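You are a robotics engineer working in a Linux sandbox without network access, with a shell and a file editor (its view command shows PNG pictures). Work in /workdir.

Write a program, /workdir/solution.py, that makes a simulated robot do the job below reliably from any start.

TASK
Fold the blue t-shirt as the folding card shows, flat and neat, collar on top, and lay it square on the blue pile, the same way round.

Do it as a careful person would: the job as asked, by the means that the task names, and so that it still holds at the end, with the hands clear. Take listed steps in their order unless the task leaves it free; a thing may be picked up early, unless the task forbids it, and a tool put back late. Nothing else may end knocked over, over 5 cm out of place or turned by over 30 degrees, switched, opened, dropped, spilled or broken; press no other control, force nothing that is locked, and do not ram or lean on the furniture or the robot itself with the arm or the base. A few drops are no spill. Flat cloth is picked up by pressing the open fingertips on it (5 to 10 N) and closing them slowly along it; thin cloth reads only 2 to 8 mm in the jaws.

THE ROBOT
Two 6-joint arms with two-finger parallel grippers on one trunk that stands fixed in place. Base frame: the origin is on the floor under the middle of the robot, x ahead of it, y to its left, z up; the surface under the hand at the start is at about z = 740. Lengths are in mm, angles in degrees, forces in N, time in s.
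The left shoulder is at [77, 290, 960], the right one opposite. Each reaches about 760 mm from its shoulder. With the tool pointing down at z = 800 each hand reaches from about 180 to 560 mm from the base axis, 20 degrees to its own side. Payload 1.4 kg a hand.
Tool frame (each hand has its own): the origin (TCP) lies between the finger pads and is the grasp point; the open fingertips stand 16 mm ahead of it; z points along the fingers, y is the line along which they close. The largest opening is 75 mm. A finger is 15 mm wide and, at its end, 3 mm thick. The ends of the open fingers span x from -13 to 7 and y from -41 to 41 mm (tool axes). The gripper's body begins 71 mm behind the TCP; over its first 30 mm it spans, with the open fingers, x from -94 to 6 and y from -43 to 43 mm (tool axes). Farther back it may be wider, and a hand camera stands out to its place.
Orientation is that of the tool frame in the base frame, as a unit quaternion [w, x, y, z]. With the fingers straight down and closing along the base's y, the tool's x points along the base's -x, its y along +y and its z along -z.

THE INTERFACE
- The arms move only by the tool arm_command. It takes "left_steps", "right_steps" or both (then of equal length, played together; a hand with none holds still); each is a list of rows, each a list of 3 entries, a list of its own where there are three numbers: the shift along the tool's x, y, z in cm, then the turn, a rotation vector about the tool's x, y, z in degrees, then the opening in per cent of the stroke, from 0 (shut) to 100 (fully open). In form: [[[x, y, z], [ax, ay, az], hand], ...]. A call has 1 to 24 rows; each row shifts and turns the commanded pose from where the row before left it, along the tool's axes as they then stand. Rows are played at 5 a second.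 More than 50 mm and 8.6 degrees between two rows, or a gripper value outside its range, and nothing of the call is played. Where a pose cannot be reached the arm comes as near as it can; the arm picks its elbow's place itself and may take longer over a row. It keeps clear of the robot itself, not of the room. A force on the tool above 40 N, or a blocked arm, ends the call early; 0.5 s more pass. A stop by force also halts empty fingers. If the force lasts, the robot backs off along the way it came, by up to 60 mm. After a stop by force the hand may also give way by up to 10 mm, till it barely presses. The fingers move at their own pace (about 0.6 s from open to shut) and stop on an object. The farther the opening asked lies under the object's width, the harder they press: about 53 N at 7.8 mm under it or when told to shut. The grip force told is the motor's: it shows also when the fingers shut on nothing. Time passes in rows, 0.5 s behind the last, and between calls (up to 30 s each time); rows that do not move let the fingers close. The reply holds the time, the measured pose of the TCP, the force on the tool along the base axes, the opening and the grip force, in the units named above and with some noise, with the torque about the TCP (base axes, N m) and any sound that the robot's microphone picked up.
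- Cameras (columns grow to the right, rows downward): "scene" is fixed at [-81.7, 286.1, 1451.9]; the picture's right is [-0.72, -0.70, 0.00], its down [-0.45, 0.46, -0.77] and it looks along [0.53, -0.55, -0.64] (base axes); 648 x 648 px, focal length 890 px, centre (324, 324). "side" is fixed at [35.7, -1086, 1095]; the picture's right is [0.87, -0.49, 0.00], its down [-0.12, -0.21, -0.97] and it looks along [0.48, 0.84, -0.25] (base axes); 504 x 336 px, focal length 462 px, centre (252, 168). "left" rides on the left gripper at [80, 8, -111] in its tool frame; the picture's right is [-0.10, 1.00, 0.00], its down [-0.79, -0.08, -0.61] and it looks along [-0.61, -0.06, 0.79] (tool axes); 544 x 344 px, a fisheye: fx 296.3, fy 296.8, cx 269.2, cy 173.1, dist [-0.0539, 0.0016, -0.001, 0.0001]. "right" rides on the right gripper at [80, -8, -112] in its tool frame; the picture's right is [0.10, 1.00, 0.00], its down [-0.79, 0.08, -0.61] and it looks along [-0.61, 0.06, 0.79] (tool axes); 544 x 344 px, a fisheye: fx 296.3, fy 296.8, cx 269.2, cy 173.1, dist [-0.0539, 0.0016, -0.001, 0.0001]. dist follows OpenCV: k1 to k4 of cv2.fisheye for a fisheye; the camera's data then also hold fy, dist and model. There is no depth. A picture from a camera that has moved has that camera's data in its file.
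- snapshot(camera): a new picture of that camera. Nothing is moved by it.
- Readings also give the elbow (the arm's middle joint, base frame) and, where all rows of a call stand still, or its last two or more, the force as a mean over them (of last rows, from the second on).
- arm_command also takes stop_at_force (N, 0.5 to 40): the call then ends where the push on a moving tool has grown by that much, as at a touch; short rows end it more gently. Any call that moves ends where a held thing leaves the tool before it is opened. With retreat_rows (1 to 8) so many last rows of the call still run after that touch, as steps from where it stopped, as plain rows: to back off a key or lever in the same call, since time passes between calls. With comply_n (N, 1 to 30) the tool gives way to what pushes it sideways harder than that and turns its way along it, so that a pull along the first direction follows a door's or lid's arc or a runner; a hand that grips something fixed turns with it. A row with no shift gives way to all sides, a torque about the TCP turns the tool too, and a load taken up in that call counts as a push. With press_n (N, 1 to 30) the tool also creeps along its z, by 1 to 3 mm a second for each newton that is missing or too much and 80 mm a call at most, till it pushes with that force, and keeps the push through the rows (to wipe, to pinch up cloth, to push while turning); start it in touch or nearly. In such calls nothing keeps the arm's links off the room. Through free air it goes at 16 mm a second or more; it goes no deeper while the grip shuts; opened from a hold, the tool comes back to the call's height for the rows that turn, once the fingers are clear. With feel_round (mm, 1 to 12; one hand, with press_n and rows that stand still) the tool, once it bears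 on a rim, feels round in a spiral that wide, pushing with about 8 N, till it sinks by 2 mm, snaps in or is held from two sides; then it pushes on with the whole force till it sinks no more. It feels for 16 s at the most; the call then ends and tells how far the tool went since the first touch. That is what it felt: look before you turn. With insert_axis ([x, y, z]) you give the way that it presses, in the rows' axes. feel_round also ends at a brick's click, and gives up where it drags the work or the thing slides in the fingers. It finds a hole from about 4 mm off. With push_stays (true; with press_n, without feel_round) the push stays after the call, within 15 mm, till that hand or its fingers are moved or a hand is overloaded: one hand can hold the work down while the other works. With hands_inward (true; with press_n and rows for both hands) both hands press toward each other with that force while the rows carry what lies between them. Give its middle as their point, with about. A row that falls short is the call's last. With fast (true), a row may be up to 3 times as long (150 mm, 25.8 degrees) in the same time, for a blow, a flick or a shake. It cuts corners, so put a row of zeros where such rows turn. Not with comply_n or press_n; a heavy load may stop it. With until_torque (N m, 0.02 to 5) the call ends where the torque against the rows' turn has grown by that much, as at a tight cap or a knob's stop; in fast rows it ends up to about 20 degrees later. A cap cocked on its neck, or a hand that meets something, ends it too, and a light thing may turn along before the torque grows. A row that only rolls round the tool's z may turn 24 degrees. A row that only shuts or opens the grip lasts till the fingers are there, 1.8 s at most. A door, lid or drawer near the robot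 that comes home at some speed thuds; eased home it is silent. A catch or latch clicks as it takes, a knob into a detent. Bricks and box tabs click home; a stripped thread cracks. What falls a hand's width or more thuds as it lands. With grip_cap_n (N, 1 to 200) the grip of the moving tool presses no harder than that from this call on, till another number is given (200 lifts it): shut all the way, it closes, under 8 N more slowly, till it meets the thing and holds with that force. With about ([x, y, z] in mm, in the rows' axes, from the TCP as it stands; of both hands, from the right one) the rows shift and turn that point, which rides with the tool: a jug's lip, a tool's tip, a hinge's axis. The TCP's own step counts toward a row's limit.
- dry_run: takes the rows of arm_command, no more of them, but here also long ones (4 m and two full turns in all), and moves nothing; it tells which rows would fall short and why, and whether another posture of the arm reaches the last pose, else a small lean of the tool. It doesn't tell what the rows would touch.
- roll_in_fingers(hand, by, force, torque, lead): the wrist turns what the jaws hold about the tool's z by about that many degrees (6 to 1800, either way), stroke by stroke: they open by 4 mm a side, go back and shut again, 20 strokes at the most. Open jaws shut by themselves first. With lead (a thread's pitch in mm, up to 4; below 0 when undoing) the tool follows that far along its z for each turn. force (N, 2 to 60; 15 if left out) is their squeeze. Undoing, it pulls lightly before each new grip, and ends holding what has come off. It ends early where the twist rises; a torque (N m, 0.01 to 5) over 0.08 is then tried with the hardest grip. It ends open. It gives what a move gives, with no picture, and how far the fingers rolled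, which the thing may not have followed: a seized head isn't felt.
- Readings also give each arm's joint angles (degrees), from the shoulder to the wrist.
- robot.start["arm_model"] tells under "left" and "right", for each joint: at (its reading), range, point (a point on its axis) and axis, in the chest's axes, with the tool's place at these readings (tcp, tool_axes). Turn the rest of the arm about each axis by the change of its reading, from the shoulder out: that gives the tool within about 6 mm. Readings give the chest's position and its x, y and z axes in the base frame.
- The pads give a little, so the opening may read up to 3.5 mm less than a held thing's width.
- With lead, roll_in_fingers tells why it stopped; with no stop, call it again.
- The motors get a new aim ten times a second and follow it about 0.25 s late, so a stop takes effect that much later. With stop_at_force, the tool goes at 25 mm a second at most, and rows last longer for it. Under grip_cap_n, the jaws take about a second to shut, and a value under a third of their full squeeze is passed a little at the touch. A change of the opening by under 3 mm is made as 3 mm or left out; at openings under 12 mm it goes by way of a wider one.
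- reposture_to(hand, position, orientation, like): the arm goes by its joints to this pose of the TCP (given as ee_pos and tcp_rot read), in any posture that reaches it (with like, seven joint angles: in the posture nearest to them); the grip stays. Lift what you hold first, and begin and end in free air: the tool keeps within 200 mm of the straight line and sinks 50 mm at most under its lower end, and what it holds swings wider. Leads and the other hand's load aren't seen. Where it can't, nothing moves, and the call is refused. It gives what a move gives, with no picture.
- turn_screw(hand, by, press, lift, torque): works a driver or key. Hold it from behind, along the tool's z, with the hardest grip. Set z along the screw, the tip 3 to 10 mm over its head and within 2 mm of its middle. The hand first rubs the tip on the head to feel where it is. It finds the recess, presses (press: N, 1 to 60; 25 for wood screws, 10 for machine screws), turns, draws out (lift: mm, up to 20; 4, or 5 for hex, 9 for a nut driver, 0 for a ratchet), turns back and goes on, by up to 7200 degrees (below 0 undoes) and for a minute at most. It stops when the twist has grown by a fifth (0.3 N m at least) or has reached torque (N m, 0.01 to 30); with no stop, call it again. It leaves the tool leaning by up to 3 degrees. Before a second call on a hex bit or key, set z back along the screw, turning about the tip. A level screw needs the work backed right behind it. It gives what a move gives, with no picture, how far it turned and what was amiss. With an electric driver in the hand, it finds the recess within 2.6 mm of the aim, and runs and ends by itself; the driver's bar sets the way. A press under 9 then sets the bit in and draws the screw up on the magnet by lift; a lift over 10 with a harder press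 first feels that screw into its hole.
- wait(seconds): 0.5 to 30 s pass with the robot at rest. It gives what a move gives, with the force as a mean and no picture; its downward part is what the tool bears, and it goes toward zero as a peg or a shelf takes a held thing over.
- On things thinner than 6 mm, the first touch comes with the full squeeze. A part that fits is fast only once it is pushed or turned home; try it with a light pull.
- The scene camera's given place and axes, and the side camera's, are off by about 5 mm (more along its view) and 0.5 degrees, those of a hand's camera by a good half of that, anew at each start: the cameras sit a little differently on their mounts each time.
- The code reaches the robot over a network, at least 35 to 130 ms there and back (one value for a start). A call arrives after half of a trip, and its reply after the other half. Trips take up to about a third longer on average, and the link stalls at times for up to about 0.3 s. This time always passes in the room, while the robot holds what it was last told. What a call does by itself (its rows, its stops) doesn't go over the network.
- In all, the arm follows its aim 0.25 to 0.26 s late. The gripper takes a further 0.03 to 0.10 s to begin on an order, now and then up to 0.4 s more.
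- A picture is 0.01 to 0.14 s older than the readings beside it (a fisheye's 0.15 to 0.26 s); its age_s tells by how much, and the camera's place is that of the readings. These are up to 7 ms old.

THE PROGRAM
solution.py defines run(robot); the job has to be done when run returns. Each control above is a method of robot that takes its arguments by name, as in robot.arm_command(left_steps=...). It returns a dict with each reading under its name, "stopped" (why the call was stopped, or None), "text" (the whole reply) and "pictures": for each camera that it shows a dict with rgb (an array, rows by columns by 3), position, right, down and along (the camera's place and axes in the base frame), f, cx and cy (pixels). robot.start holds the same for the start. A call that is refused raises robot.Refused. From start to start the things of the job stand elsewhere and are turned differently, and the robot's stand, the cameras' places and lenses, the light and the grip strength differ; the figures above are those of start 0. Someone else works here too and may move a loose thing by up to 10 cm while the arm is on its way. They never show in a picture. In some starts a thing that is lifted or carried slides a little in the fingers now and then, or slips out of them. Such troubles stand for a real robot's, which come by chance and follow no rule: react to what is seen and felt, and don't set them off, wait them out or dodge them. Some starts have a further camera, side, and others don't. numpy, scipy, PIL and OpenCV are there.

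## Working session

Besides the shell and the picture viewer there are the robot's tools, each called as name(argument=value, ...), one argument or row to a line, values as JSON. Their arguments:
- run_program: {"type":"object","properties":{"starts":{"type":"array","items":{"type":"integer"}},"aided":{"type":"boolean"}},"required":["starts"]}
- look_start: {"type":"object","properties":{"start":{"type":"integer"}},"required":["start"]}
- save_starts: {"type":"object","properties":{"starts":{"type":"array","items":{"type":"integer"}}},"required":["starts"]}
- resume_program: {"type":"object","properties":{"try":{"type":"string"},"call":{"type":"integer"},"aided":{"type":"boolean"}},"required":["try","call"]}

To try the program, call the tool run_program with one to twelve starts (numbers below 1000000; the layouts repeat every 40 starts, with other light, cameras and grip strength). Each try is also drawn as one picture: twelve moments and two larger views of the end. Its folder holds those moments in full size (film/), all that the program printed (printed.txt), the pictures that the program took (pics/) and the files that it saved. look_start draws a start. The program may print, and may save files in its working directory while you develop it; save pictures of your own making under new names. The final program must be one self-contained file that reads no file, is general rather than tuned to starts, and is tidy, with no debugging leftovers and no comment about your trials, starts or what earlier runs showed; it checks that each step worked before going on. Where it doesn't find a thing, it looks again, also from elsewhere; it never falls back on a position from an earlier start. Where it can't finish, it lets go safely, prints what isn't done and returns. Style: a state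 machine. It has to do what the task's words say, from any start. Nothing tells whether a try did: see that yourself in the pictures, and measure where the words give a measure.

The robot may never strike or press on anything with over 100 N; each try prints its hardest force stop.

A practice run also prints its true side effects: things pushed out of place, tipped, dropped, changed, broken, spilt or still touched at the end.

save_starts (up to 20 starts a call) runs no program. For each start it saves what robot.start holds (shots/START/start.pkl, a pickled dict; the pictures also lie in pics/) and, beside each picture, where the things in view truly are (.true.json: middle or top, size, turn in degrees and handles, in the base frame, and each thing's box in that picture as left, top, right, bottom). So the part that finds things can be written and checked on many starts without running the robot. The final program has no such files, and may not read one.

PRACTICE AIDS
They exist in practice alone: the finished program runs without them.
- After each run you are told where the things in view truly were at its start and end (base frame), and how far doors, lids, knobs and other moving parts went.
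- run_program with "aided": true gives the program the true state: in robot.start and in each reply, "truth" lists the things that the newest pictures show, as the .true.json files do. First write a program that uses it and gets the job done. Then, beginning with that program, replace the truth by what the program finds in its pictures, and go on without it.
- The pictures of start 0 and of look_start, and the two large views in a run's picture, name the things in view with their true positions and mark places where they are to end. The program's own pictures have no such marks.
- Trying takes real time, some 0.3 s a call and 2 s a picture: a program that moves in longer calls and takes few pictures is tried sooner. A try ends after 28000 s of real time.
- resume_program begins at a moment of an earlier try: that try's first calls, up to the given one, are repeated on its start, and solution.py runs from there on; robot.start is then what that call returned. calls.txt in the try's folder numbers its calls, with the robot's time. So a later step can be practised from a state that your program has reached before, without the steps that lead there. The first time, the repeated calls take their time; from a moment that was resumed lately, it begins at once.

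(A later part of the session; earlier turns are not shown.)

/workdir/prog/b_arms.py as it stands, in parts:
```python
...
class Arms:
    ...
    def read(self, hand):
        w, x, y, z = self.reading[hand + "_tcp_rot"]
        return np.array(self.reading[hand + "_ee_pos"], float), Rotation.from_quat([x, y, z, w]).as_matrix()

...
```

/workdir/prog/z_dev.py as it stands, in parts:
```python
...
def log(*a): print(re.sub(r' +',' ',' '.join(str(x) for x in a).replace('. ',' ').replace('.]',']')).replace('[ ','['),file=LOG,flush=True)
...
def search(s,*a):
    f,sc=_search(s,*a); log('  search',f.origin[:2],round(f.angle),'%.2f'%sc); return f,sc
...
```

```bash
cd /workdir; cut -c1-260 runs/045_start442/log.txt
```

```text
VARIANT 0
== survey call 0 t0 real0
 #1 travel t2 | r [260 -135 969] A[0 0 0] e[-0 2 1] r[1 0 0] F[3 2 1] g75.0 | l [260 135 969] A[0 0 0] e[-0 -2 2] r[-0 -0 -0] F[2 -3 1] g75.0 
 search [324 88] -4 0.77
 #5 travel t9 | r [420 -171 909] A[90 22 0] e[-1 -3 -5] r[-0 -1 -0] F[-5 0 -1] g75.0 | l [420 349 909] A[-90 22 0] e[-1 -1 -4] r[0 -0 -0] F[-5 -2 -1] g75.0 
 #6 side_views t10 | r [420 -171 909] A[90 22 0] e[-1 -3 -5] r[0 -1 0] F[-4 1 -1] g75.0 | l [420 349 909] A[-90 22 0] e[-2 -2 -4] r[-0 0 -0] F[-6 -1 -0] g75.0 
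 search [484 -284] 5 0.69
 errors [1.1 1.6 -0.7 -0.6 1.6 3 -0.2 -0.7 -0.1 1 7.7 -9.4] [1.7 -1.6 0.5 -6.1 1.3 5.9 0.1 -0.2 0 10 4.3 1.4] [0.4 0.1 0.5 12.6 -0.9 3.2] edge (array([247., 0]), 0.0) strain 106 card [739.8 -457.1] 4.5 220.74640780945683 [99 88]
 shirt [334.3 106.9] -2.2 () {} None
 T survey own [[-13, -181, 3], [-9, 153, 3], [339, 234, 4], [333, -270, 4]] neck [424, -19, 3] corners [[333, -270], [339, 234], [-9, 153], [-13, -181]] top 9
 pile [471.5 -281.1] 3.7 ERR (array([11.5, 13.1]), -0.3)
== draw_near call 8 t10 real27
 #9 travel t18 | r [359 -24 812] A[58 0 0] e[0 -2 -6] r[0 -0 -1] F[-4 -4 1] g60.0 | l [369 236 812] A[-62 0 0] e[-6 0 -3] r[-0 -0 -1] F[-4 2 0] g60.0 
 #10 push t19 | r [359 -24 747] A[58 0 0] e[-4 -4 3] r[-1 -2 -1] F[0 0 7] g60.0 | l [369 236 747] A[-62 0 0] e[-8 2 -0] r[1 -1 -1] F[0 0 1] g60.0 
 #11 bear t20 | r [359 -24 738] A[58 0 0] e[-4 -5 12] r[-1 -2 -1] F[2 1 14] g59.8 | l [369 236 738] A[-62 0 0] e[-2 -1 -3] r[1 -0 -0] F[0 2 2] g60.0 
 #12 bear t22 | r [359 -24 738] A[58 0 0] e[-4 -4 12] r[-1 -1 -1] F[2 2 4] g60.0 | l [369 236 738] A[-62 0 0] e[-2 -1 -3] r[1 -0 -0] F[-0 2 4] g60.0 
 #13 push t24 | r [336 -96 738] A[70 0 0] e[0 -13 10] r[-0 -3 -2] F[3 4 1] g60.0 | l [292 160 738] A[-50 0 0] e[-5 -0 -2] r[1 -0 -0] F[3 -1 3] g60.0 
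 #14 push t25 | r [336 -96 738] A[70 0 0] e[-0 -9 12] r[0 -3 -2] F[-2 -3 0] g60.0 | l [292 160 738] A[-50 0 0] e[-4 0 -1] r[1 -0 -0] F[1 1 3] g60.0 
 #15 let_go t27 | r [336 -96 808] A[70 0 0] e[10 12 1] r[1 1 -3] F[1 -0 -0] g60.0 | l [292 160 808] A[-50 0 0] e[11 -6 -0] r[1 2 1] F[0 -0 -2] g60.0 
== inspect_shirt call 15 t27 real116
 #16 travel t30 | r [304 -74 939] A[0 0 0] e[1 -4 -7] r[-0 1 -2] F[-0 -1 -3] g73.0 | l [304 196 939] A[0 0 0] e[-2 1 -2] r[0 -0 0] F[-1 -1 -2] g73.0 
 search [284 32] 10 0.93
 search [284 28] 10 0.69
 search [284 32] 10 0.66
 search [296 -40] 10 0.52
 shirt [282.2 30.9] 9.6 () {1: array([92., 92]), -1: array([92., 92])} None
 T inspect_shirt own [[-15, -177, 3], [-12, 153, 2], [336, 235, 3], [331, -265, 3]] neck [420, -16, 3] corners [[-15, -177], [331, -265], [336, 235], [-12, 153]] top 8
== fold_side call 19 t30 real127
 #20 travel t36 | r [655 -158 824] A[-5 36 0] e[3 1 -2] r[-0 0 -1] F[-7 -2 -1] g44.2 | l [300 330 910] A[0 0 0] e[2 2 2] r[-0 1 1] F[2 -1 2] g73.0 
 #21 look t37 | r [655 -158 767] A[-5 34 0] e[2 -3 -10] r[-0 -0 -2] F[-2 -1 1] g44.2 
 shift right [23.3 20.4 0 ]
 #23 lower t38 | r [678 -138 761] A[-5 40 0] e[2 4 -0] r[0 1 -1] F[-6 -1 2] g34.1 
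 #24 bear t40 | r [678 -138 743] A[-5 40 0] e[8 5 9] r[0 2 -0] F[-8 -2 7] g34.1 
 #25 bear t42 | r [678 -138 743] A[-5 40 0] e[9 6 9] r[-0 2 -0] F[-8 -2 8] g34.1 
 #26 close t45 | r [680 -121 743] A[-6 42 0] e[10 -3 9] r[-2 2 -0] F[-6 -3 5] g3.4 
 #27 lay_over t50 | r [655 159 749] A[-10 47 59] e[7 2 -1] r[0 1 -1] F[-4 -4 4] g3.0 
 #28 release t53 | r [652 189 819] A[-12 51 74] e[7 2 8] r[2 3 2] F[-4 -3 0] g31.8 
== inspect_shirt call 28 t53 real313
 #29 travel t57 | r [302 -71 939] A[0 0 0] e[3 -2 -7] r[0 1 -0] F[0 -0 -2] g73.9 | l [302 199 939] A[0 0 0] e[-2 2 -3] r[1 -1 0] F[-4 2 -2] g73.0 
 search [216 -92] -8 0.19
 search [164 -44] -8 0.19
 search [192 -76] 4 0.09
 search [184 -68] 4 0.18
 shirt [282.2 30.9] 9.6 (1,) {1: array([92., 92]), -1: array([92., 92])} None
 T inspect_shirt own [[-64, -286, 4], [-40, -131, -137], [135, -53, 3], [-14, -119, 21]] neck [-3, -224, 30] corners [[-70, -292], [135, -53], [36, -4], [-169, -168]] top 48
== inspect_shirt call 32 t57 real384
 #33 travel t59 | r [302 -15 939] A[0 2 0] e[0 -2 -8] r[-0 0 -1] F[-4 -4 -2] g73.9 | l [302 255 939] A[0 0 0] e[0 1 2] r[-0 -0 0] F[4 -1 1] g73.0 
 search [292 -108] -8 0.02
 search [292 -108] -8 0.04
 search [324 76] 13 0.00
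 search [328 -80] 25 0.00
 shirt [282.2 30.9] 9.6 (1,) {1: array([92., 92]), -1: array([92., 92])} None
 T inspect_shirt own [[-41, -143, -737], [91, -47, -737], [70, -353, -738], [-170, -194, -685]] neck [-170, -253, -737] corners [[-218, -232], [81, -350], [90, -44], [-243, -142]] top -649
== inspect_shirt call 36 t59 real432
 #37 travel t62 | r [302 -131 939] A[0 0 0] e[4 -2 -5] r[-0 1 -1] F[3 2 0] g73.9 | l [302 139 939] A[0 0 0] e[-2 3 -3] r[0 -0 0] F[-2 2 -2] g73.0 
 search [292 -108] -8 0.03
 search [292 -108] -8 0.06
 search [324 60] 13 0.00
 search [328 104] 25 0.00
 shirt [282.2 30.9] 9.6 (1,) {1: array([92., 92]), -1: array([92., 92])} None
 T inspect_shirt own [[-41, -143, -737], [91, -47, -737], [70, -353, -738], [-170, -194, -685]] neck [-170, -253, -737] corners [[-218, -232], [81, -350], [90, -44], [-243, -142]] top -649
== inspect_shirt call 40 t62 real458
 #41 travel t64 | r [302 -71 939] A[0 0 0] e[0 -3 -7] r[-0 1 -1] F[-3 -3 -0] g73.9 | l [302 199 939] A[0 0 0] e[-1 1 2] r[0 -0 0] F[4 -2 3] g73.0 
 search [288 -108] -8 0.02
 search [288 -108] -8 0.04
 search [324 -8] 13 0.00
 search [328 68] 25 0.00
 shirt [282.2 30.9] 9.6 (1,) {1: array([92., 92]), -1: array([92., 92])} None
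 T inspect_shirt own [[-41, -143, -737], [91, -47, -737], [70, -353, -738], [-170, -194, -685]] neck [-170, -253, -737] corners [[-218, -232], [81, -350], [90, -44], [-243, -142]] top -649
== inspect_shirt call 44 t64 real493
 #45 travel t66 | r [302 -15 939] A[0 2 0] e[2 -1 -7] r[-1 0 -1] F[-4 -4 -2] g73.9 | l [302 255 939] A[0 0 0] e[1 1 1] r[-0 0 0] F[4 -2 1] g73.0 
 search [292 -108] -8 0.03
 search [292 -108] -8 0.05
 search [324 92] 13 0.00
 search [328 -80] 25 0.00
 shirt [282.2 30.9] 9.6 (1,) {1: array([92., 92]), -1: array([92., 92])} None
 T inspect_shirt own [[-41, -143, -737], [91, -47, -737], [70, -353, -738], [-170, -194, -685]] neck [-170, -253, -737] corners [[-218, -232], [81, -350], [90, -44], [-243, -142]] top -649
== inspect_shirt call 48 t66 real523
 #49 travel t69 | r [302 -131 939] A[0 0 0] e[2 -1 -2] r[-0 1 -1] F[3 3 2] g73.9 | l [302 139 939] A[0 0 0] e[-2 3 -4] r[0 -0 0] F[-4 3 -2] g73.0 
 search [292 -108] -8 0.03
 search [292 -108] -8 0.05
 search [324 112] 13 0.00
 search [332 16] 25 0.00
 shirt [282.2 30.9] 9.6 (1,) {1: array([92., 92]), -1: array([92., 92])} None
 T inspect_shirt own [[-41, -143, -737], [91, -47, -737], [70, -353, -738], [-170, -194, -685]] neck [-170, -253, -737] corners [[-218, -232], [81, -350], [90, -44], [-243, -142]] top -649
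== inspect_shirt call 52 t69 real554
 #53 travel t71 | r [302 -71 939] A[0 0 0] e[2 -2 -9] r[-0 0 -1] F[-2 -3 -2] g73.9 | l [302 199 939] A[0 0 0] e[-2 0 -0] r[0 -0 0] F[3 -1 0] g73.0 
 search [288 -108] -8 0.02
 search [288 -108] -8 0.05
 search [324 116] 13 0.00
 search [328 116] 25 0.00
 shirt [282.2 30.9] 9.6 (1,) {1: array([92., 92]), -1: array([92., 92])} None
 T inspect_shirt own [[-41, -143, -737], [91, -47, -737], [70, -353, -738], [-170, -194, -685]] neck [-170, -253, -737] corners [[-218, -232], [81, -350], [90, -44], [-243, -142]] top -649
== inspect_shirt call 56 t71 real572
 #57 travel t73 | r [302 -15 939] A[0 2 0] e[1 -1 -7] r[-1 0 -1] F[-4 -4 -1] g73.9 | l [302 255 939] A[0 0 0] e[1 1 0] r[0 0 0] F[3 -3 1] g73.0 
 search [292 -108] -8 0.02
 search [292 -108] -8 0.05
 search [324 80] 13 0.00
 search [328 -80] 25 0.00
 shirt [282.2 30.9] 9.6 (1,) {1: array([92., 92]), -1: array([92., 92])} None
 T inspect_shirt own [[-41, -143, -737], [91, -47, -737], [70, -353, -738], [-170, -194, -685]] neck [-170, -253, -737] corners [[-218, -232], [81, -350], [90, -44], [-243, -142]] top -649
== inspect_shirt call 60 t73 real593
 #61 travel t75 | r [302 -131 939] A[0 0 0] e[3 -1 -6] r[0 1 -1] F[3 2 1] g73.9 | l [302 139 939] A[0 0 0] e[-2 3 -4] r[0 -0 0] F[-4 2 -1] g73.0 
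 search [292 -108] -8 0.03
 search [292 -108] -8 0.06
 search [324 120] 13 0.00
 search [332 16] 25 0.00
 shirt [282.2 30.9] 9.6 (1,) {1: array([92., 92]), -1: array([92., 92])} None
 T inspect_shirt own [[-41, -143, -737], [91, -47, -737], [70, -353, -738], [-170, -194, -685]] neck [-170, -253, -737] corners [[-218, -232], [81, -350], [90, -44], [-243, -142]] top -649
== inspect_shirt call 64 t75 real612
 #65 travel t78 | r [302 -71 939] A[0 0 0] e[2 -2 -9] r[-0 0 -1] F[-3 -3 -1] g73.9 | l [302 199 939] A[0 0 0] e[-1 3 -0] r[0 -0 0] F[3 -2 2] g73.0 
 search [288 -108] -8 0.02
 search [288 -108] -8 0.04
 search [324 36] 13 0.00
 search [328 112] 25 0.00
 shirt [282.2 30.9] 9.6 (1,) {1: array([92., 92]), -1: array([92., 92])} None
 T inspect_shirt own [[-41, -143, -737], [91, -47, -737], [70, -353, -738], [-170, -194, -685]] neck [-170, -253, -737] corners [[-218, -232], [81, -350], [90, -44], [-243, -142]] top -649
== inspect_shirt call 68 t78 real629
 #69 travel t80 | r [302 -15 939] A[0 2 0] e[1 -1 -7] r[-1 0 -1] F[-4 -4 -2] g73.9 | l [302 255 939] A[0 0 0] e[1 -0 -0] r[0 0 0] F[4 -2 0] g73.0 
 search [292 -108] -8 0.03
 search [292 -108] -8 0.05
 search [324 92] 13 0.00
 search [328 -80] 25 0.00
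 shirt [282.2 30.9] 9.6 (1,) {1: array([92., 92]), -1: array([92., 92])} None
 T inspect_shirt own [[-41, -143, -737], [91, -47, -737], [70, -353, -738], [-170, -194, -685]] neck [-170, -253, -737] corners [[-218, -232], [81, -350], [90, -44], [-243, -142]] top -649
== inspect_shirt call 72 t80 real646
 #73 travel t83 | r [302 -131 939] A[0 0 0] e[4 -1 -4] r[0 1 -1] F[4 2 1] g73.9 | l [302 139 939] A[0 0 0] e[0 3 -4] r[0 -0 1] F[-4 2 -2] g73.0 
 search [292 -108] -8 0.03
 search [292 -108] -8 0.06
 search [324 120] 13 0.00
 search [332 -12] 25 0.00
 shirt [282.2 30.9] 9.6 (1,) {1: array([92., 92]), -1: array([92., 92])} None
 T inspect_shirt own [[-41, -143, -737], [91, -47, -737], [70, -353, -738], [-170, -194, -685]] neck [-170, -253, -737] corners [[-218, -232], [81, -350], [90, -44], [-243, -142]] top -649
== inspect_shirt call 76 t83 real668
 #77 travel t85 | r [302 -71 939] A[0 0 0] e[2 -4 -9] r[-0 0 -1] F[-4 -2 -1] g73.9 | l [302 199 939] A[0 0 0] e[-2 1 -1] r[-0 -0 1] F[4 -2 2] g73.0 
 search [288 -108] -8 0.02
 search [288 -108] -8 0.04
 search [324 28] 13 0.00
 search [328 104] 25 0.00
 shirt [282.2 30.9] 9.6 (1,) {1: array([92., 92]), -1: array([92., 92])} None
 T inspect_shirt own [[-41, -143, -737], [91, -47, -737], [70, -353, -738], [-170, -194, -685]] neck [-170, -253, -737] corners [[-218, -232], [81, -350], [90, -44], [-243, -142]] top -649
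== inspect_shirt call 80 t85 real686
GIVEUP could not fold the sides in
 #81 let_go t87 | r [302 -71 1009] A[-2 6 8] e[2 -0 0] r[-0 2 0] F[-2 0 -1] g73.9 | l [302 199 1009] A[0 4 -1] e[2 0 2] r[-1 1 -0] F[-2 -0 -1] g73.0 
 #82 travel t90 | r [290 -310 910] A[0 0 0] e[1 0 -4] r[-0 -0 -1] F[-0 0 2] g73.9 | l [300 330 910] A[0 0 0] e[-1 2 -1] r[-0 -0 0] F[1 -1 1] g73.0 
END t90 real713 ['fold the sides in', 'fold the hem up', 'lay the shirt on the pile']
```

View /workdir/runs/045_start442/film.png

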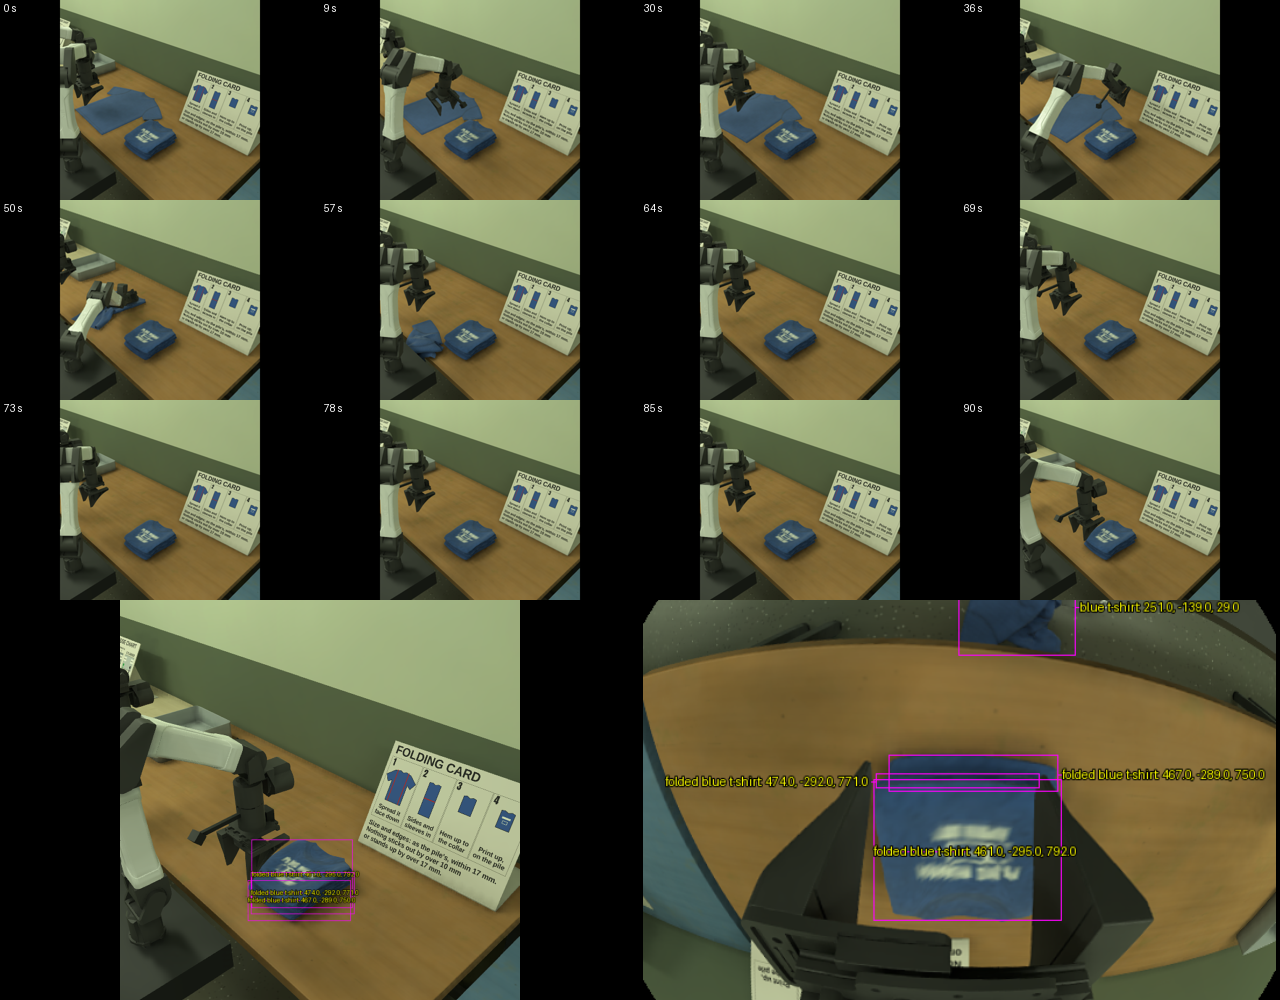

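```bash
cd /workdir; cat tools/seq.sh tools/lay.sh; head -c 900 tools/top.py; for s in 441 445 472 482 471; do echo "--- $s"; egrep 'errors|FINAL|print|ERR|GIVEUP|lay_over|^== (tuck|make)|shift|bundle \[' runs/045_start$s/log.txt | cut -c1-200; done
```

```text
#!/bin/bash
# seq.sh run : the states of each try
cd /workdir; for d in $(ls -d runs/$1_start* | sort -t t -k3 -n); do s=${d##*start}; echo "$s $(grep VARIANT $d/log.txt | cut -c9-): $(grep '^==' $d/log.txt | awk '{print $2}' | grep -v -E 'inspect_(shirt|bundle)|survey|draw_near|find_pile|pick_up|carry_to' | sed 's/fold_//;s/_bundle//;s/_on_pile//;s/inspect_pile/ip/' | uniq -c | awk '{printf "%s%s ",$2,($1>1?"x"$1:"")}') $(grep -E 'GIVEUP|CRASH' $d/log.txt) [$(grep -c '^ !' $d/log.txt)!] $(grep 'T FINAL' $d/log.txt | tail -1 | cut -c10- | sed 's/own.*neck/neck/;s/, / /g')"; done
#!/bin/bash
cd /workdir; for d in $(ls -d runs/$1_start* | sort -t t -k3 -n); do s=${d##*start}; l=$d/log.txt; echo "$s size $(grep '^ bundle' $l | tail -1 | sed 's/.*\[/[/') ERR $(grep '^ pile ' $l | tail -1 | sed 's/.*ERR//;s/array//;s/np.float64//;s/[(),]//g') tips $(grep '^ tips' $l | tail -1 | sed 's/tips//;s/array//g;s/[(),.]//g')"; grep -E 'T (lay|FINAL)|^ print' $l | sed 's/own.*neck/neck/;s/, / /g;s/corners//' | cut -c1-110 | awk '/print/{p=$0;next}{print "   "$0, p; p=""}' | head -${2:-9}; done
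# top.py out run:start[:k] ... : rectified views of the laid shirt (right half from the 2nd hand view, left half from the first)
import sys; sys.path.insert(0,'/workdir/tools'); from dv import *
ims=[]; K=float(os.environ.get('K',1.0)); N=int(os.environ.get('N',4))
for a in sys.argv[2:]:
    run,s,k=(a.split(':')+['-1'])[:3]; st=states(run,s); idx=[i for i,x in enumerate(st) if x[1]['name']=='inspect_pile']
    if not idx or int(k)>=len(idx): continue
    i=idx[int(k)]; n,d=st[i]; J=restore(d['job']); err=restore(d['eyes'])['error']; P=J['pile']
    vs=[mkview(f,c,err) for _,c,f in pics(run,s,n,st[i+1][0] if i+1<len(st) else 999) if 'inspect_pile' in f and c in HANDS][:2]
    uu,vv=np.meshgrid(np.arange(150,-150,-1/K),np.arange(140,-140,-1/K),indexing='ij'); cells=P.place(np.dstack([uu,vv])); acc=[]
    for v in vs:
        px=v.pixels(np.dstack([cells,np.full(uu.shape,P.origin[2]+15)]))--- 441
 errors [1.9 0.7 0.1 0.2 -2.1 -2.1 -0.2 -0.8 -0.1 -1.4 6.7 -4.9] [0.8 -1.3 0.2 -2.3 -0.9 2.4 -0.1 -0.6 -0 4.9 2.6 -3.4] [0.1 -0 0.8 11.2 -0.2 2.5] edge (array([241.6, 4.2]), 1.0) strain 147 card [712.
 pile [434.2 -339.5] -3.2 ERR (array([6 , 2.9]), 0.8)
 shift right [8.3 1.2 0 ]
 #27 lay_over t50 | r [621 128 749] A[11 49 26] e[4 3 16] r[1 2 -0] F[-6 -4 4] g2.7 
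 shift left [-7.2 2.8 0 ]
 #41 lay_over t75 | l [632 54 749] A[-7 32 -10] e[0 -0 5] r[0 0 0] F[-2 0 1] g1.9 
 shift left [7.8 -14.5 0 ]
 shift right [5 3.3 0 ]
 #59 lay_over t103 | r [589 44 772] A[99 30 -20] e[-3 1 2] r[1 -0 0] F[-7 -2 1] g4.3 | l [571 160 772] A[-81 30 15] e[-5 -2 -0] r[-1 -0 -1] F[-0 -1 1] g3.0 
 bundle [544 90.8] 8.8 [208.8 177.8 188.6]
 bundle [396.8 -24.5] 10.5 [213 176.1 184.2]
 bundle [394.8 -11.3] 108.2 [220.1 189.4 181.1]
 bundle [402.3 -28.9] 171.8 [224 176.4 181 ]
 pile [430.5 -339.1] -2.0 ERR (array([2.3, 3.1]), 2.0)
 shift left [-1 3.7 0 ]
 shift right [-3.8 12.2 0 ]
 print [-3 -2] -0.9 neck [107 -3] over [12 12 9]
 T FINAL own [[49, 81, 4], [84, -56, 4], [29, 28, 16], [38, -35, 11]] neck [99, -15, 2] corners [[94, -105], [87, 85], [-111, 73], [-103, -88]] top 40
--- 445
 errors [-0.5 0.6 -0.3 -3.4 1.7 1.7 -0 -0.6 -0 1.2 4.8 -4 ] [1.7 -1.2 -0.5 -5.3 -0.7 -0.6 0.5 -0.4 -0 11.7 2.2 -4.9] [0.5 -0.1 -0.5 11.7 -5 4.3] edge (array([205.9, -1.8]), -0.5) strain 78 card [619.1
 pile [401.5 -338.8] -5.5 ERR (array([11.3, 3 ]), -1.5)
 shift right [20.7 18.5 0 ]
 #27 lay_over t51 | r [600 164 749] A[9 48 32] e[11 6 21] r[1 3 1] F[-6 -6 5] g2.8 
 shift left [-3.8 -1.2 0 ]
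 #40 lay_over t75 | l [632 99 749] A[-3 28 -8] e[-4 2 1] r[-0 -1 1] F[-2 2 2] g1.0 
 shift left [5.2 -11.6 0 ]
 shift right [1.1 1.8 0 ]
 #58 lay_over t104 | r [597 71 772] A[101 32 -26] e[5 6 4] r[0 0 -1] F[1 2 3] g5.2 | l [565 212 772] A[-77 30 15] e[0 -3 0] r[-1 1 0] F[1 0 1] g3.0 
 bundle [547.6 137.9] 13.5 [213.3 201 199.4]
 bundle [397.1 -36.3] 14.0 [219.9 194.9 193.9]
 bundle [391.4 -17.7] 106.6 [223.3 194.5 175.1]
 bundle [390.4 -26.9] 180.7 [226.7 192.4 179.1]
 pile [401.3 -338 ] -3.2 ERR (array([11.1, 3.8]), 0.8)
 shift left [-6.4 -7.6 0 ]
 shift right [-0.7 15.5 0 ]
 print [-3 -8] -4.1 neck [107 -16] over [4 21 9]
 T FINAL own [[67, 68, 3], [51, -59, 21], [33, 27, 5], [25, -16, 10]] neck [99, -24, 2] corners [[82, -112], [103, 64], [-93, 91], [-115, -89]] top 36
 print [-3 -3] -1.4 neck [107 -5] over [9 15 10]
 T FINAL own [[67, 69, 2], [55, -57, 12], [33, 29, 5], [27, -7, 10]] neck [102, -13, 2] corners [[89, -101], [102, 72], [-94, 92], [-109, -91]] top 38
--- 472
 errors [0.2 -1 -0 -2.5 -0.9 0.2 -0.4 -0.6 -0 10.8 1.3 -4.3] [-1.8 1.9 -0.2 2 0.7 2.6 -0.3 -0.8 0 -1 -1.6 -8.5] [0.3 -0.1 -0.5 -9.2 -8.6 0.5] edge (array([245.3, -4.3]), -1.0) strain 69 card [644.7 -4
 pile [417.7 -297.9] -20.5 ERR (array([-1.3, -3.4]), -2.5)
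 shift right [-16.9 -3.8 0 ]
 #28 lay_over t50 | r [620 107 749] A[13 47 22] e[0 1 4] r[0 -0 -1] F[-1 -1 3] g1.5 
 shift left [8 1.7 0 ]
 #42 lay_over t76 | l [646 7 749] A[-10 39 -13] e[3 -1 13] r[1 1 0] F[-3 1 3] g2.7 
 shift left [16 -9.3 0 ]
 shift right [0.9 8 0 ]
 #59 lay_over t102 | r [573 -14 772] A[87 32 -15] e[-0 1 3] r[1 0 0] F[2 -0 2] g5.3 | l [579 98 772] A[-93 32 15] e[1 -2 4] r[-1 0 1] F[1 -1 2] g2.7 
 bundle [546.9 37.3] -3.2 [205.4 178 189.7]
 bundle [393.5 -14 ] -2.7 [206.4 179.3 186.2]
 bundle [412 -9.7] -87.8 [217.4 175.7 180.6]
 bundle [402.3 -7.7] -177.8 [215.3 184.2 176.7]
 pile [418.4 -304.8] -18.4 ERR (array([1.5, -9.8]), -0.4)
 shift left [5.9 -10.8 0 ]
 shift right [-3.1 3.4 0 ]
 print [-3 7] 3.7 neck [107 14] over [17 4 10]
 T FINAL own [[70, 61, 21], [63, -44, 15], [22, 66, 18], [50, -34, 27]] neck [100, 23, 4] corners [[103, -68], [89, 109], [-99, 79], [-82, -84]] top 40
 print [-3 4] 2.0 neck [107 8] over [13 5 10]
 T FINAL own [[73, 57, 17], [61, -49, 12], [23, 65, 11], [50, -38, 15]] neck [105, 12, 3] corners [[101, -78], [94, 102], [-99, 80], [-83, -84]] top 39
--- 482
 errors [1.1 1.6 -1.1 0.2 1.6 3 -0.5 -0.6 -0.1 6.3 7 -12.7] [1.6 -1.9 0.3 -5.7 1.1 5.8 0.2 -0.3 -0 6.7 5.5 -0.3] [0 -0.1 0.5 15.6 1 -0.8] edge (array([250.5, 2.2]), 0.5) strain 105 card [737.9 -455.1]
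 pile [470.5 -281.5] 3.4 ERR (array([10.5, 12.8]), -0.6)
 shift right [29.7 17.1 0 ]
 #27 lay_over t52 | r [660 152 749] A[-15 46 58] e[5 4 -1] r[1 1 -1] F[-4 -4 3] g2.1 
== tuck_in call 32 t59 real372
 #39 lay_over t77 | r [611 60 754] A[3 36 20] e[9 3 7] r[0 2 -0] F[-6 -4 4] g2.4 
 shift left [-2.5 -21.7 0 ]
 #53 lay_over t100 | l [663 47 749] A[-2 38 -14] e[-5 4 -1] r[1 -1 0] F[-7 3 1] g1.6 
 shift left [5.7 -11.4 0 ]
 shift right [14.6 -3.2 0 ]
 #71 lay_over t130 | r [576 11 772] A[91 30 -15] e[-2 1 -2] r[0 -0 -0] F[1 -0 2] g6.1 | l [573 152 772] A[-89 30 15] e[-4 -1 0] r[-1 -0 -0] F[1 -0 1] g6.6 
 bundle [538.3 100.8] -6.2 [197.6 208.8 197.7]
 bundle [408.1 -13.5] -2.7 [200.7 207.1 202.3]
 bundle [411.6 -25.2] -83.4 [205.4 201.6 212.9]
 bundle [406.4 -25.3] -173.4 [214.6 215.8 206.2]
 pile [471.6 -281.4] 4.6 ERR (array([11.6, 12.9]), 0.6)
 shift left [-3.9 -5 0 ]
 shift right [-16.5 24.8 0 ]
 print [-10 -2] -0.8 neck [100 -3] over [24 21 4]
 T FINAL own [[53, 94, 3], [53, -71, 7], [19, -41, 6], [27, -20, 5]] neck [73, -60, 6] corners [[-126, -69], [69, -108], [49, 108], [-97, 95]] top 41
 print [0 -1] -0.7 neck [110 -3] over [25 21 4]
 T FINAL own [[54, 94, 3], [57, -71, 6], [20, -42, 5], [36, -19, 5]] neck [93, -57, 3] corners [[-111, -66], [85, -104], [105, 64], [-93, 94]] top 49
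--- 471
 errors [0.3 1 0.7 1.1 -0.2 1.2 -0.2 -0.8 -0 -1.4 2.4 -1.7] [1.5 0.4 -0.1 1.8 -1.4 -1.7 0.4 -0.2 -0 3 1.1 -6.6] [0.3 0.3 0.5 -4.8 -13.5 0.3] edge (array([227., 0]), 0.0) strain 93 card [662.4 -451.9] 
 pile [424.4 -313.7] 29.1 ERR (array([-12.1, 6.1]), -0.9)
 shift right [-4.1 3.8 0 ]
 #27 lay_over t51 | r [606 91 749] A[14 43 14] e[3 0 11] r[-0 0 0] F[-3 -2 2] g3.8 
 shift left [-7.9 5.5 0 ]
 #40 lay_over t75 | l [603 -12 749] A[-14 32 -12] e[-3 4 -1] r[0 -1 1] F[-3 2 1] g2.1 
 shift left [7.7 -10.8 0 ]
 shift right [-3.5 1.4 0 ]
 #57 lay_over t101 | r [575 -10 772] A[91 35 -15] e[-5 4 4] r[1 0 1] F[-0 0 1] g5.1 | l [573 95 772] A[-89 35 15] e[-4 -1 0] r[-0 0 -1] F[-0 0 2] g3.2 
 bundle [540.5 48.6] 1.5 [211.3 168.7 172.3]
 bundle [393.8 -21.4] 3.6 [209.2 170.4 172.5]
 bundle [399.3 -23 ] 97.9 [215.8 175.4 169.8]
 bundle [397.6 -38.2] 178.6 [223.3 166.7 171.7]
 pile [423.6 -318.4] 29.6 ERR (array([-15.2, 2.5]), -0.4)
 shift left [-0.5 1.5 0 ]
 shift right [-13.3 7.8 0 ]
 print [-7 1] 0.7 neck [103 3] over [12 13 9]
 T FINAL own [[70, 47, 5], [43, -49, 18], [43, 45, 18], [26, -41, 26]] neck [80, -3, 2] corners [[-112, -73], [66, -102], [76, 88], [-112, 81]] top 41
```

```bash
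cd /workdir; for d in $(ls -d runs/0{3,4}*_start*); do s=${d##*start}; if [ $((s%40)) -eq 2 ] && [ -f $d/log.txt ]; then echo "--- $d"; egrep '^ shirt \[' $d/log.txt | sed -n 2p | cut -c1-40; egrep 'FINAL|GIVEUP|lay_over|^== (tuck|make)|shift|bundle \[' $d/log.txt | grep -v '^ bundle' | sed 's/own.*neck/neck/' | cut -c1-130 | head -9; fi; done; python3 - <<'EOF'
import re,glob,numpy as np
rows=[]
for d in sorted(glob.glob('/workdir/runs/0[34]*_start*')):
    run=d.split('/')[-1][:3]
    if run<'036': continue
    try: t=open(d+'/log.txt').read()
    except: continue
    for b in re.split(r'^== ',t,flags=re.M):
        if b.startswith('fold_side'):
            m=re.search(r'lay_over t\d+ \| (l|r) \[(.*?)\] A\[(.*?)\] e\[(.*?)\]',b); sh=re.search(r'shift \w+ \[(.*?)\]',b); be=re.findall(r'bear t\d+ \| \w \[.*?\] A\[(.*?)\] e\[(.*?)\]',b)
            if m and sh: rows.append((abs(float(m[3].split()[2])),run,int(d.split('start')[1])%40,m[1],m[2],m[3],m[4],sh[1],be[-1]))
for r in sorted(rows,reverse=True)[:14]: print(r[1:])
EOF
```

```text
--- runs/031_start42
 shirt [264.2 86.9] 3.1 () {1: array([92
 shift right [10.1 10.2 0 ]
 #26 lay_over t49 | r [619 169 749] A[2 46 46] e[9 4 14] r[2 3 1] F[-2 -2 2] g1.6 
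 shift left [-12.7 -2.1 0 ]
 #39 lay_over t74 | l [622 64 749] A[-5 28 -14] e[-7 0 -6] r[1 -2 1] F[-10 4 0] g2.0 
 shift left [-3 -11 0]
 shift right [-1.1 -2.7 0 ]
 #56 lay_over t102 | r [593 64 772] A[96 34 -22] e[5 5 8] r[-0 -0 -1] F[-0 0 2] g5.9 | l [578 176 772] A[-82 34 15] e[-8 -3 -3] r[
 shift left [-12.8 -3.6 0 ]
 shift right [0 7.5 0 ]
--- runs/040_start402
 shirt [264.8 86.2] 2.5 () {1: array([92
 shift right [16.4 10.6 0 ]
 #27 lay_over t53 | r [640 160 749] A[-13 43 56] e[8 6 14] r[2 3 1] F[-6 -5 5] g1.9 
 shift left [-6 -0.3 0 ]
 #41 lay_over t79 | l [654 88 749] A[1 33 -11] e[-5 -1 -1] r[0 -1 0] F[-6 2 1] g2.7 
 shift left [3.6 -15.1 0 ]
 shift right [5.8 4.2 0 ]
 #58 lay_over t107 | r [593 74 772] A[100 31 -25] e[4 7 5] r[-1 1 -0] F[1 2 2] g4.1 | l [571 180 772] A[-78 31 15] e[-2 -4 1] r[-1
 shift left [-11.1 4.6 0 ]
 shift right [-3.6 9.9 0 ]
--- runs/042_start1002
 shirt [276.1 50.9] 6.9 () {1: array([92
 shift right [21.3 12.3 0 ]
 #27 lay_over t49 | r [651 154 749] A[-15 46 56] e[7 5 12] r[2 3 1] F[-6 -6 4] g2.0 
 shift left [-13.4 1.3 0 ]
 #41 lay_over t74 | l [666 80 749] A[-2 36 -12] e[-5 2 -2] r[0 -1 0] F[-8 3 1] g2.4 
== tuck_in call 46 t80 real648
 #53 lay_over t96 | l [347 130 748] A[10 0 0] e[-1 3 -1] r[1 0 0] F[-3 2 2] g3.1 
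 shift left [3.6 -14.6 0 ]
 shift right [5.2 1.8 0 ]
 #70 lay_over t123 | r [602 49 772] A[104 30 -25] e[5 1 4] r[0 -1 -1] F[0 1 1] g5.1 | l [571 175 772] A[-76 30 15] e[-3 -2 -1] r[-
--- runs/043_start1002
 shift left [6.5 -1.6 0 ]
 shift right [-4.4 6.1 0 ]
 #63 lay_over t108 | r [573 54 772] A[89 40 -15] e[-1 4 -2] r[-0 -0 0] F[0 0 3] g4.4 | l [574 147 772] A[-91 40 15] e[-10 -2 0] r[
--- runs/044_start1002
--- runs/045_start442
 shirt [282.2 30.9] 9.6 () {1: array([92
 shift right [23.3 20.4 0 ]
 #27 lay_over t50 | r [655 159 749] A[-10 47 59] e[7 2 -1] r[0 1 -1] F[-4 -4 4] g3.0 
GIVEUP could not fold the sides in
--- runs/045_start482
 shirt [280.7 28.9] 9.3 () {1: array([92
 shift right [29.7 17.1 0 ]
 #27 lay_over t52 | r [660 152 749] A[-15 46 58] e[5 4 -1] r[1 1 -1] F[-4 -4 3] g2.1 
== tuck_in call 32 t59 real372
 #39 lay_over t77 | r [611 60 754] A[3 36 20] e[9 3 7] r[0 2 -0] F[-6 -4 4] g2.4 
 shift left [-2.5 -21.7 0 ]
 #53 lay_over t100 | l [663 47 749] A[-2 38 -14] e[-5 4 -1] r[1 -1 0] F[-7 3 1] g1.6 
 shift left [5.7 -11.4 0 ]
 shift right [14.6 -3.2 0 ]
 #71 lay_over t130 | r [576 11 772] A[91 30 -15] e[-2 1 -2] r[0 -0 -0] F[1 -0 2] g6.1 | l [573 152 772] A[-89 30 15] e[-4 -1 0] r[
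('039', 1, 'r', '638 244 749', '-7 50 68', '-4 -15 44', '14.8 1.9 0 ', ('-6 38 0', '6 3 7'))
('045', 2, 'r', '655 159 749', '-10 47 59', '7 2 -1', '23.3 20.4 0 ', ('-5 40 0', '9 6 9'))
('045', 2, 'r', '660 152 749', '-15 46 58', '5 4 -1', '29.7 17.1 0 ', ('-5 41 0', '13 8 13'))
('042', 2, 'r', '651 154 749', '-15 46 56', '7 5 12', '21.3 12.3 0 ', ('-8 36 0', '7 1 8'))
('040', 2, 'r', '640 160 749', '-13 43 56', '8 6 14', '16.4 10.6 0 ', ('-11 29 0', '3 -2 11'))
('036', 1, 'r', '669 56 749', '-6 42 35', '4 -0 8', '-8.5 6.6 0 ', ('-31 10 0', '-3 -3 5'))
('045', 5, 'r', '600 164 749', '9 48 32', '11 6 21', '20.7 18.5 0 ', ('-13 19 0', '7 5 13'))
('036', 15, 'r', '593 123 749', '-6 34 32', '2 -0 8', '3 2.1 0 ', ('-29 0 0', '4 -1 1'))
('036', 15, 'r', '573 127 749', '1 32 29', '-0 4 10', '8 3.3 0 ', ('-25 0 0', '4 1 3'))
('038', 15, 'r', '579 139 749', '-0 36 28', '2 -1 6', '2 4.2 0 ', ('-25 0 0', '3 -0 0'))
('038', 1, 'r', '622 125 749', '7 48 28', '4 2 7', '3.6 1.1 0 ', ('-13 20 0', '1 0 2'))
('037', 15, 'r', '582 102 749', '-2 30 28', '-2 3 9', '1.5 0.6 0 ', ('-32 0 0', '2 1 3'))
('045', 1, 'r', '621 128 749', '11 49 26', '4 3 16', '8.3 1.2 0 ', ('-12 22 0', '4 0 11'))
('040', 4, 'r', '569 182 749', '19 48 26', '4 1 10', '8.6 7.7 0 ', ('-1 26 0', '4 -0 1'))
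```

```bash
cd /workdir; cat > tools/t66.py <<'EOF'
import re,glob,sys,numpy as np,collections
rows={}
for d in sorted(glob.glob('/workdir/runs/0[34]*_start*')):
    run=d.split('/')[-1][:3]; s=int(d.split('start')[1])
    if run<'036': continue
    try: t=open(d+'/log.txt').read()
    except: continue
    o=collections.defaultdict(dict)
    for b in re.split(r'^== ',t,flags=re.M):
        n=b.split(' ')[0]
        if n in('draw_near','fold_side','fold_hem','pick_up'):
            for h in 'lr':
                be=[m for l in b.split('\n') if ' bear ' in l for m in re.findall(r'\| %s \[(.*?)\] A\[(.*?)\] e\[(.*?)\]'%h,l)]
                if be and n not in o[h]: o[h][n]=int(be[-1][2].split()[2])
                sh=re.search(r'shift %s\w+ \[(.*?)\]'%h,b)
                if sh and n=='fold_side' and 'sh' not in o[h]: o[h]['sh']=np.round(np.array(sh[1].split(),float)[:2]).astype(int).tolist(); o[h]['tilt']=be[-1][1].split()[1] if be else ''
    if 'fold_hem' in o['r']: rows[s%40]=(run,o)
for l,(run,o) in sorted(rows.items()):
    print('%2d'%l,run,' || '.join(' '.join('%3s'%o[h].get(k,'.') for k in('draw_near','fold_side','fold_hem','pick_up'))+' sh %-10s t%2s'%(o[h].get('sh'),o[h].get('tilt')) for h in 'rl'))
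EOF
python3 tools/t66.py
```

```text
 0 040   . -14  -2 -12 sh [-9, 0]    t20 ||   .   5   5   3 sh [0, -3]    t 1
 1 045  14  11   9  10 sh [8, 1]     t22 ||  -1  -5   4  -2 sh [-7, 3]    t10
 2 045  15  13  12   9 sh [30, 17]   t41 ||  -1  -8  -2  -7 sh [-2, -22]  t17
 3 040   .   0   3   0 sh [1, 4]     t15 ||   .  -8   2  -9 sh [-13, 4]   t 0
 4 040   .   1   3   2 sh [9, 8]     t26 ||   .  -5   2  -7 sh [-16, 8]   t 0
 5 045   9  13   7  11 sh [21, 18]   t19 ||   0  -3   3  -2 sh [-4, -1]   t 5
 6 038   3   2   4   3 sh [2, 12]    t20 ||   0  -7   2  -3 sh [-17, 6]   t 0
 7 040   .  -3   4  -4 sh [-3, 3]    t 2 ||   .   0   4   1 sh [-5, 2]    t 7
 8 040   1  -4   4  -4 sh [-6, -2]   t10 ||   4   4   4   4 sh [0, -3]    t 6
 9 040   .  -6   2  -7 sh [-5, -4]   t 0 ||   .   5   6   4 sh [0, 2]     t20
10 039   .   1   3   1 sh [-4, 5]    t10 ||   .  -4   4  -3 sh [-6, 1]    t 0
11 040   . -10   2 -10 sh [-10, 5]   t 0 ||   .   4   4   2 sh [5, 1]     t10
12 040   4   1   4   1 sh [6, 2]     t15 ||   1  -4   2  -4 sh [0, -3]    t 6
13 038   . -10   3 -11 sh [-2, 0]    t 4 ||   .   0   3  -1 sh [-1, 5]    t14
14 039   4   4   5   2 sh [-1, 4]    t17 ||   1  -2   2  -2 sh [-3, 3]    t 5
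15 038   5   0   5  -3 sh [2, 4]     t 0 ||   2  -5   1  -6 sh [-7, 6]    t12
16 038   .  -7   2  -6 sh [-10, 3]   t20 ||   .  -4   1  -2 sh [-2, 3]    t17
17 040   .  -1   3  -1 sh [-1, 4]    t 2 ||   .   0   3  -1 sh [-5, -1]   t 4
19 039   .  -1   3   0 sh [1, 10]    t36 ||   .  -9   0  -9 sh [-7, 4]    t 7
20 039   .  -1   4   0 sh [-1, -1]   t12 ||   .   4  -1   3 sh [1, 6]     t 0
22 040  10   2   5   2 sh [0, 6]     t28 ||  -5  -6   4  -7 sh [-12, -1]  t 0
23 039   .  -1   4   0 sh [-3, 1]    t26 ||   .   0   4   1 sh [0, -1]    t 8
27 039   .   2   3   4 sh [10, 6]    t44 ||   .   1   4   0 sh [5, -3]    t16
28 039   .  -3   1  -5 sh [1, 0]     t 6 ||   .  -4   2  -5 sh [-6, 4]    t 0
31 045   9   0   5   0 sh [-4, 4]    t14 ||  -3  -8   0  -9 sh [-8, 6]    t11
32 045  -4 -12   0 -10 sh [-17, -4]  t43 ||   6   7   7   8 sh [8, 2]     t17
33 038   5  -1   4  -2 sh [-6, 5]    t 5 ||   2  -2   2  -4 sh [-6, 3]    t 0
36 037   .  -3   5   0 sh [-6, 0]    t18 ||   . -10   2  -7 sh [-5, 3]    t 0
37 038   3   1   4  -1 sh [1, 2]     t14 ||   0  -5   2  -6 sh [-11, 2]   t 4
39 040   .   0   3   1 sh [1, 2]     t27 ||   .   2   4   2 sh [0, 1]     t 0
```

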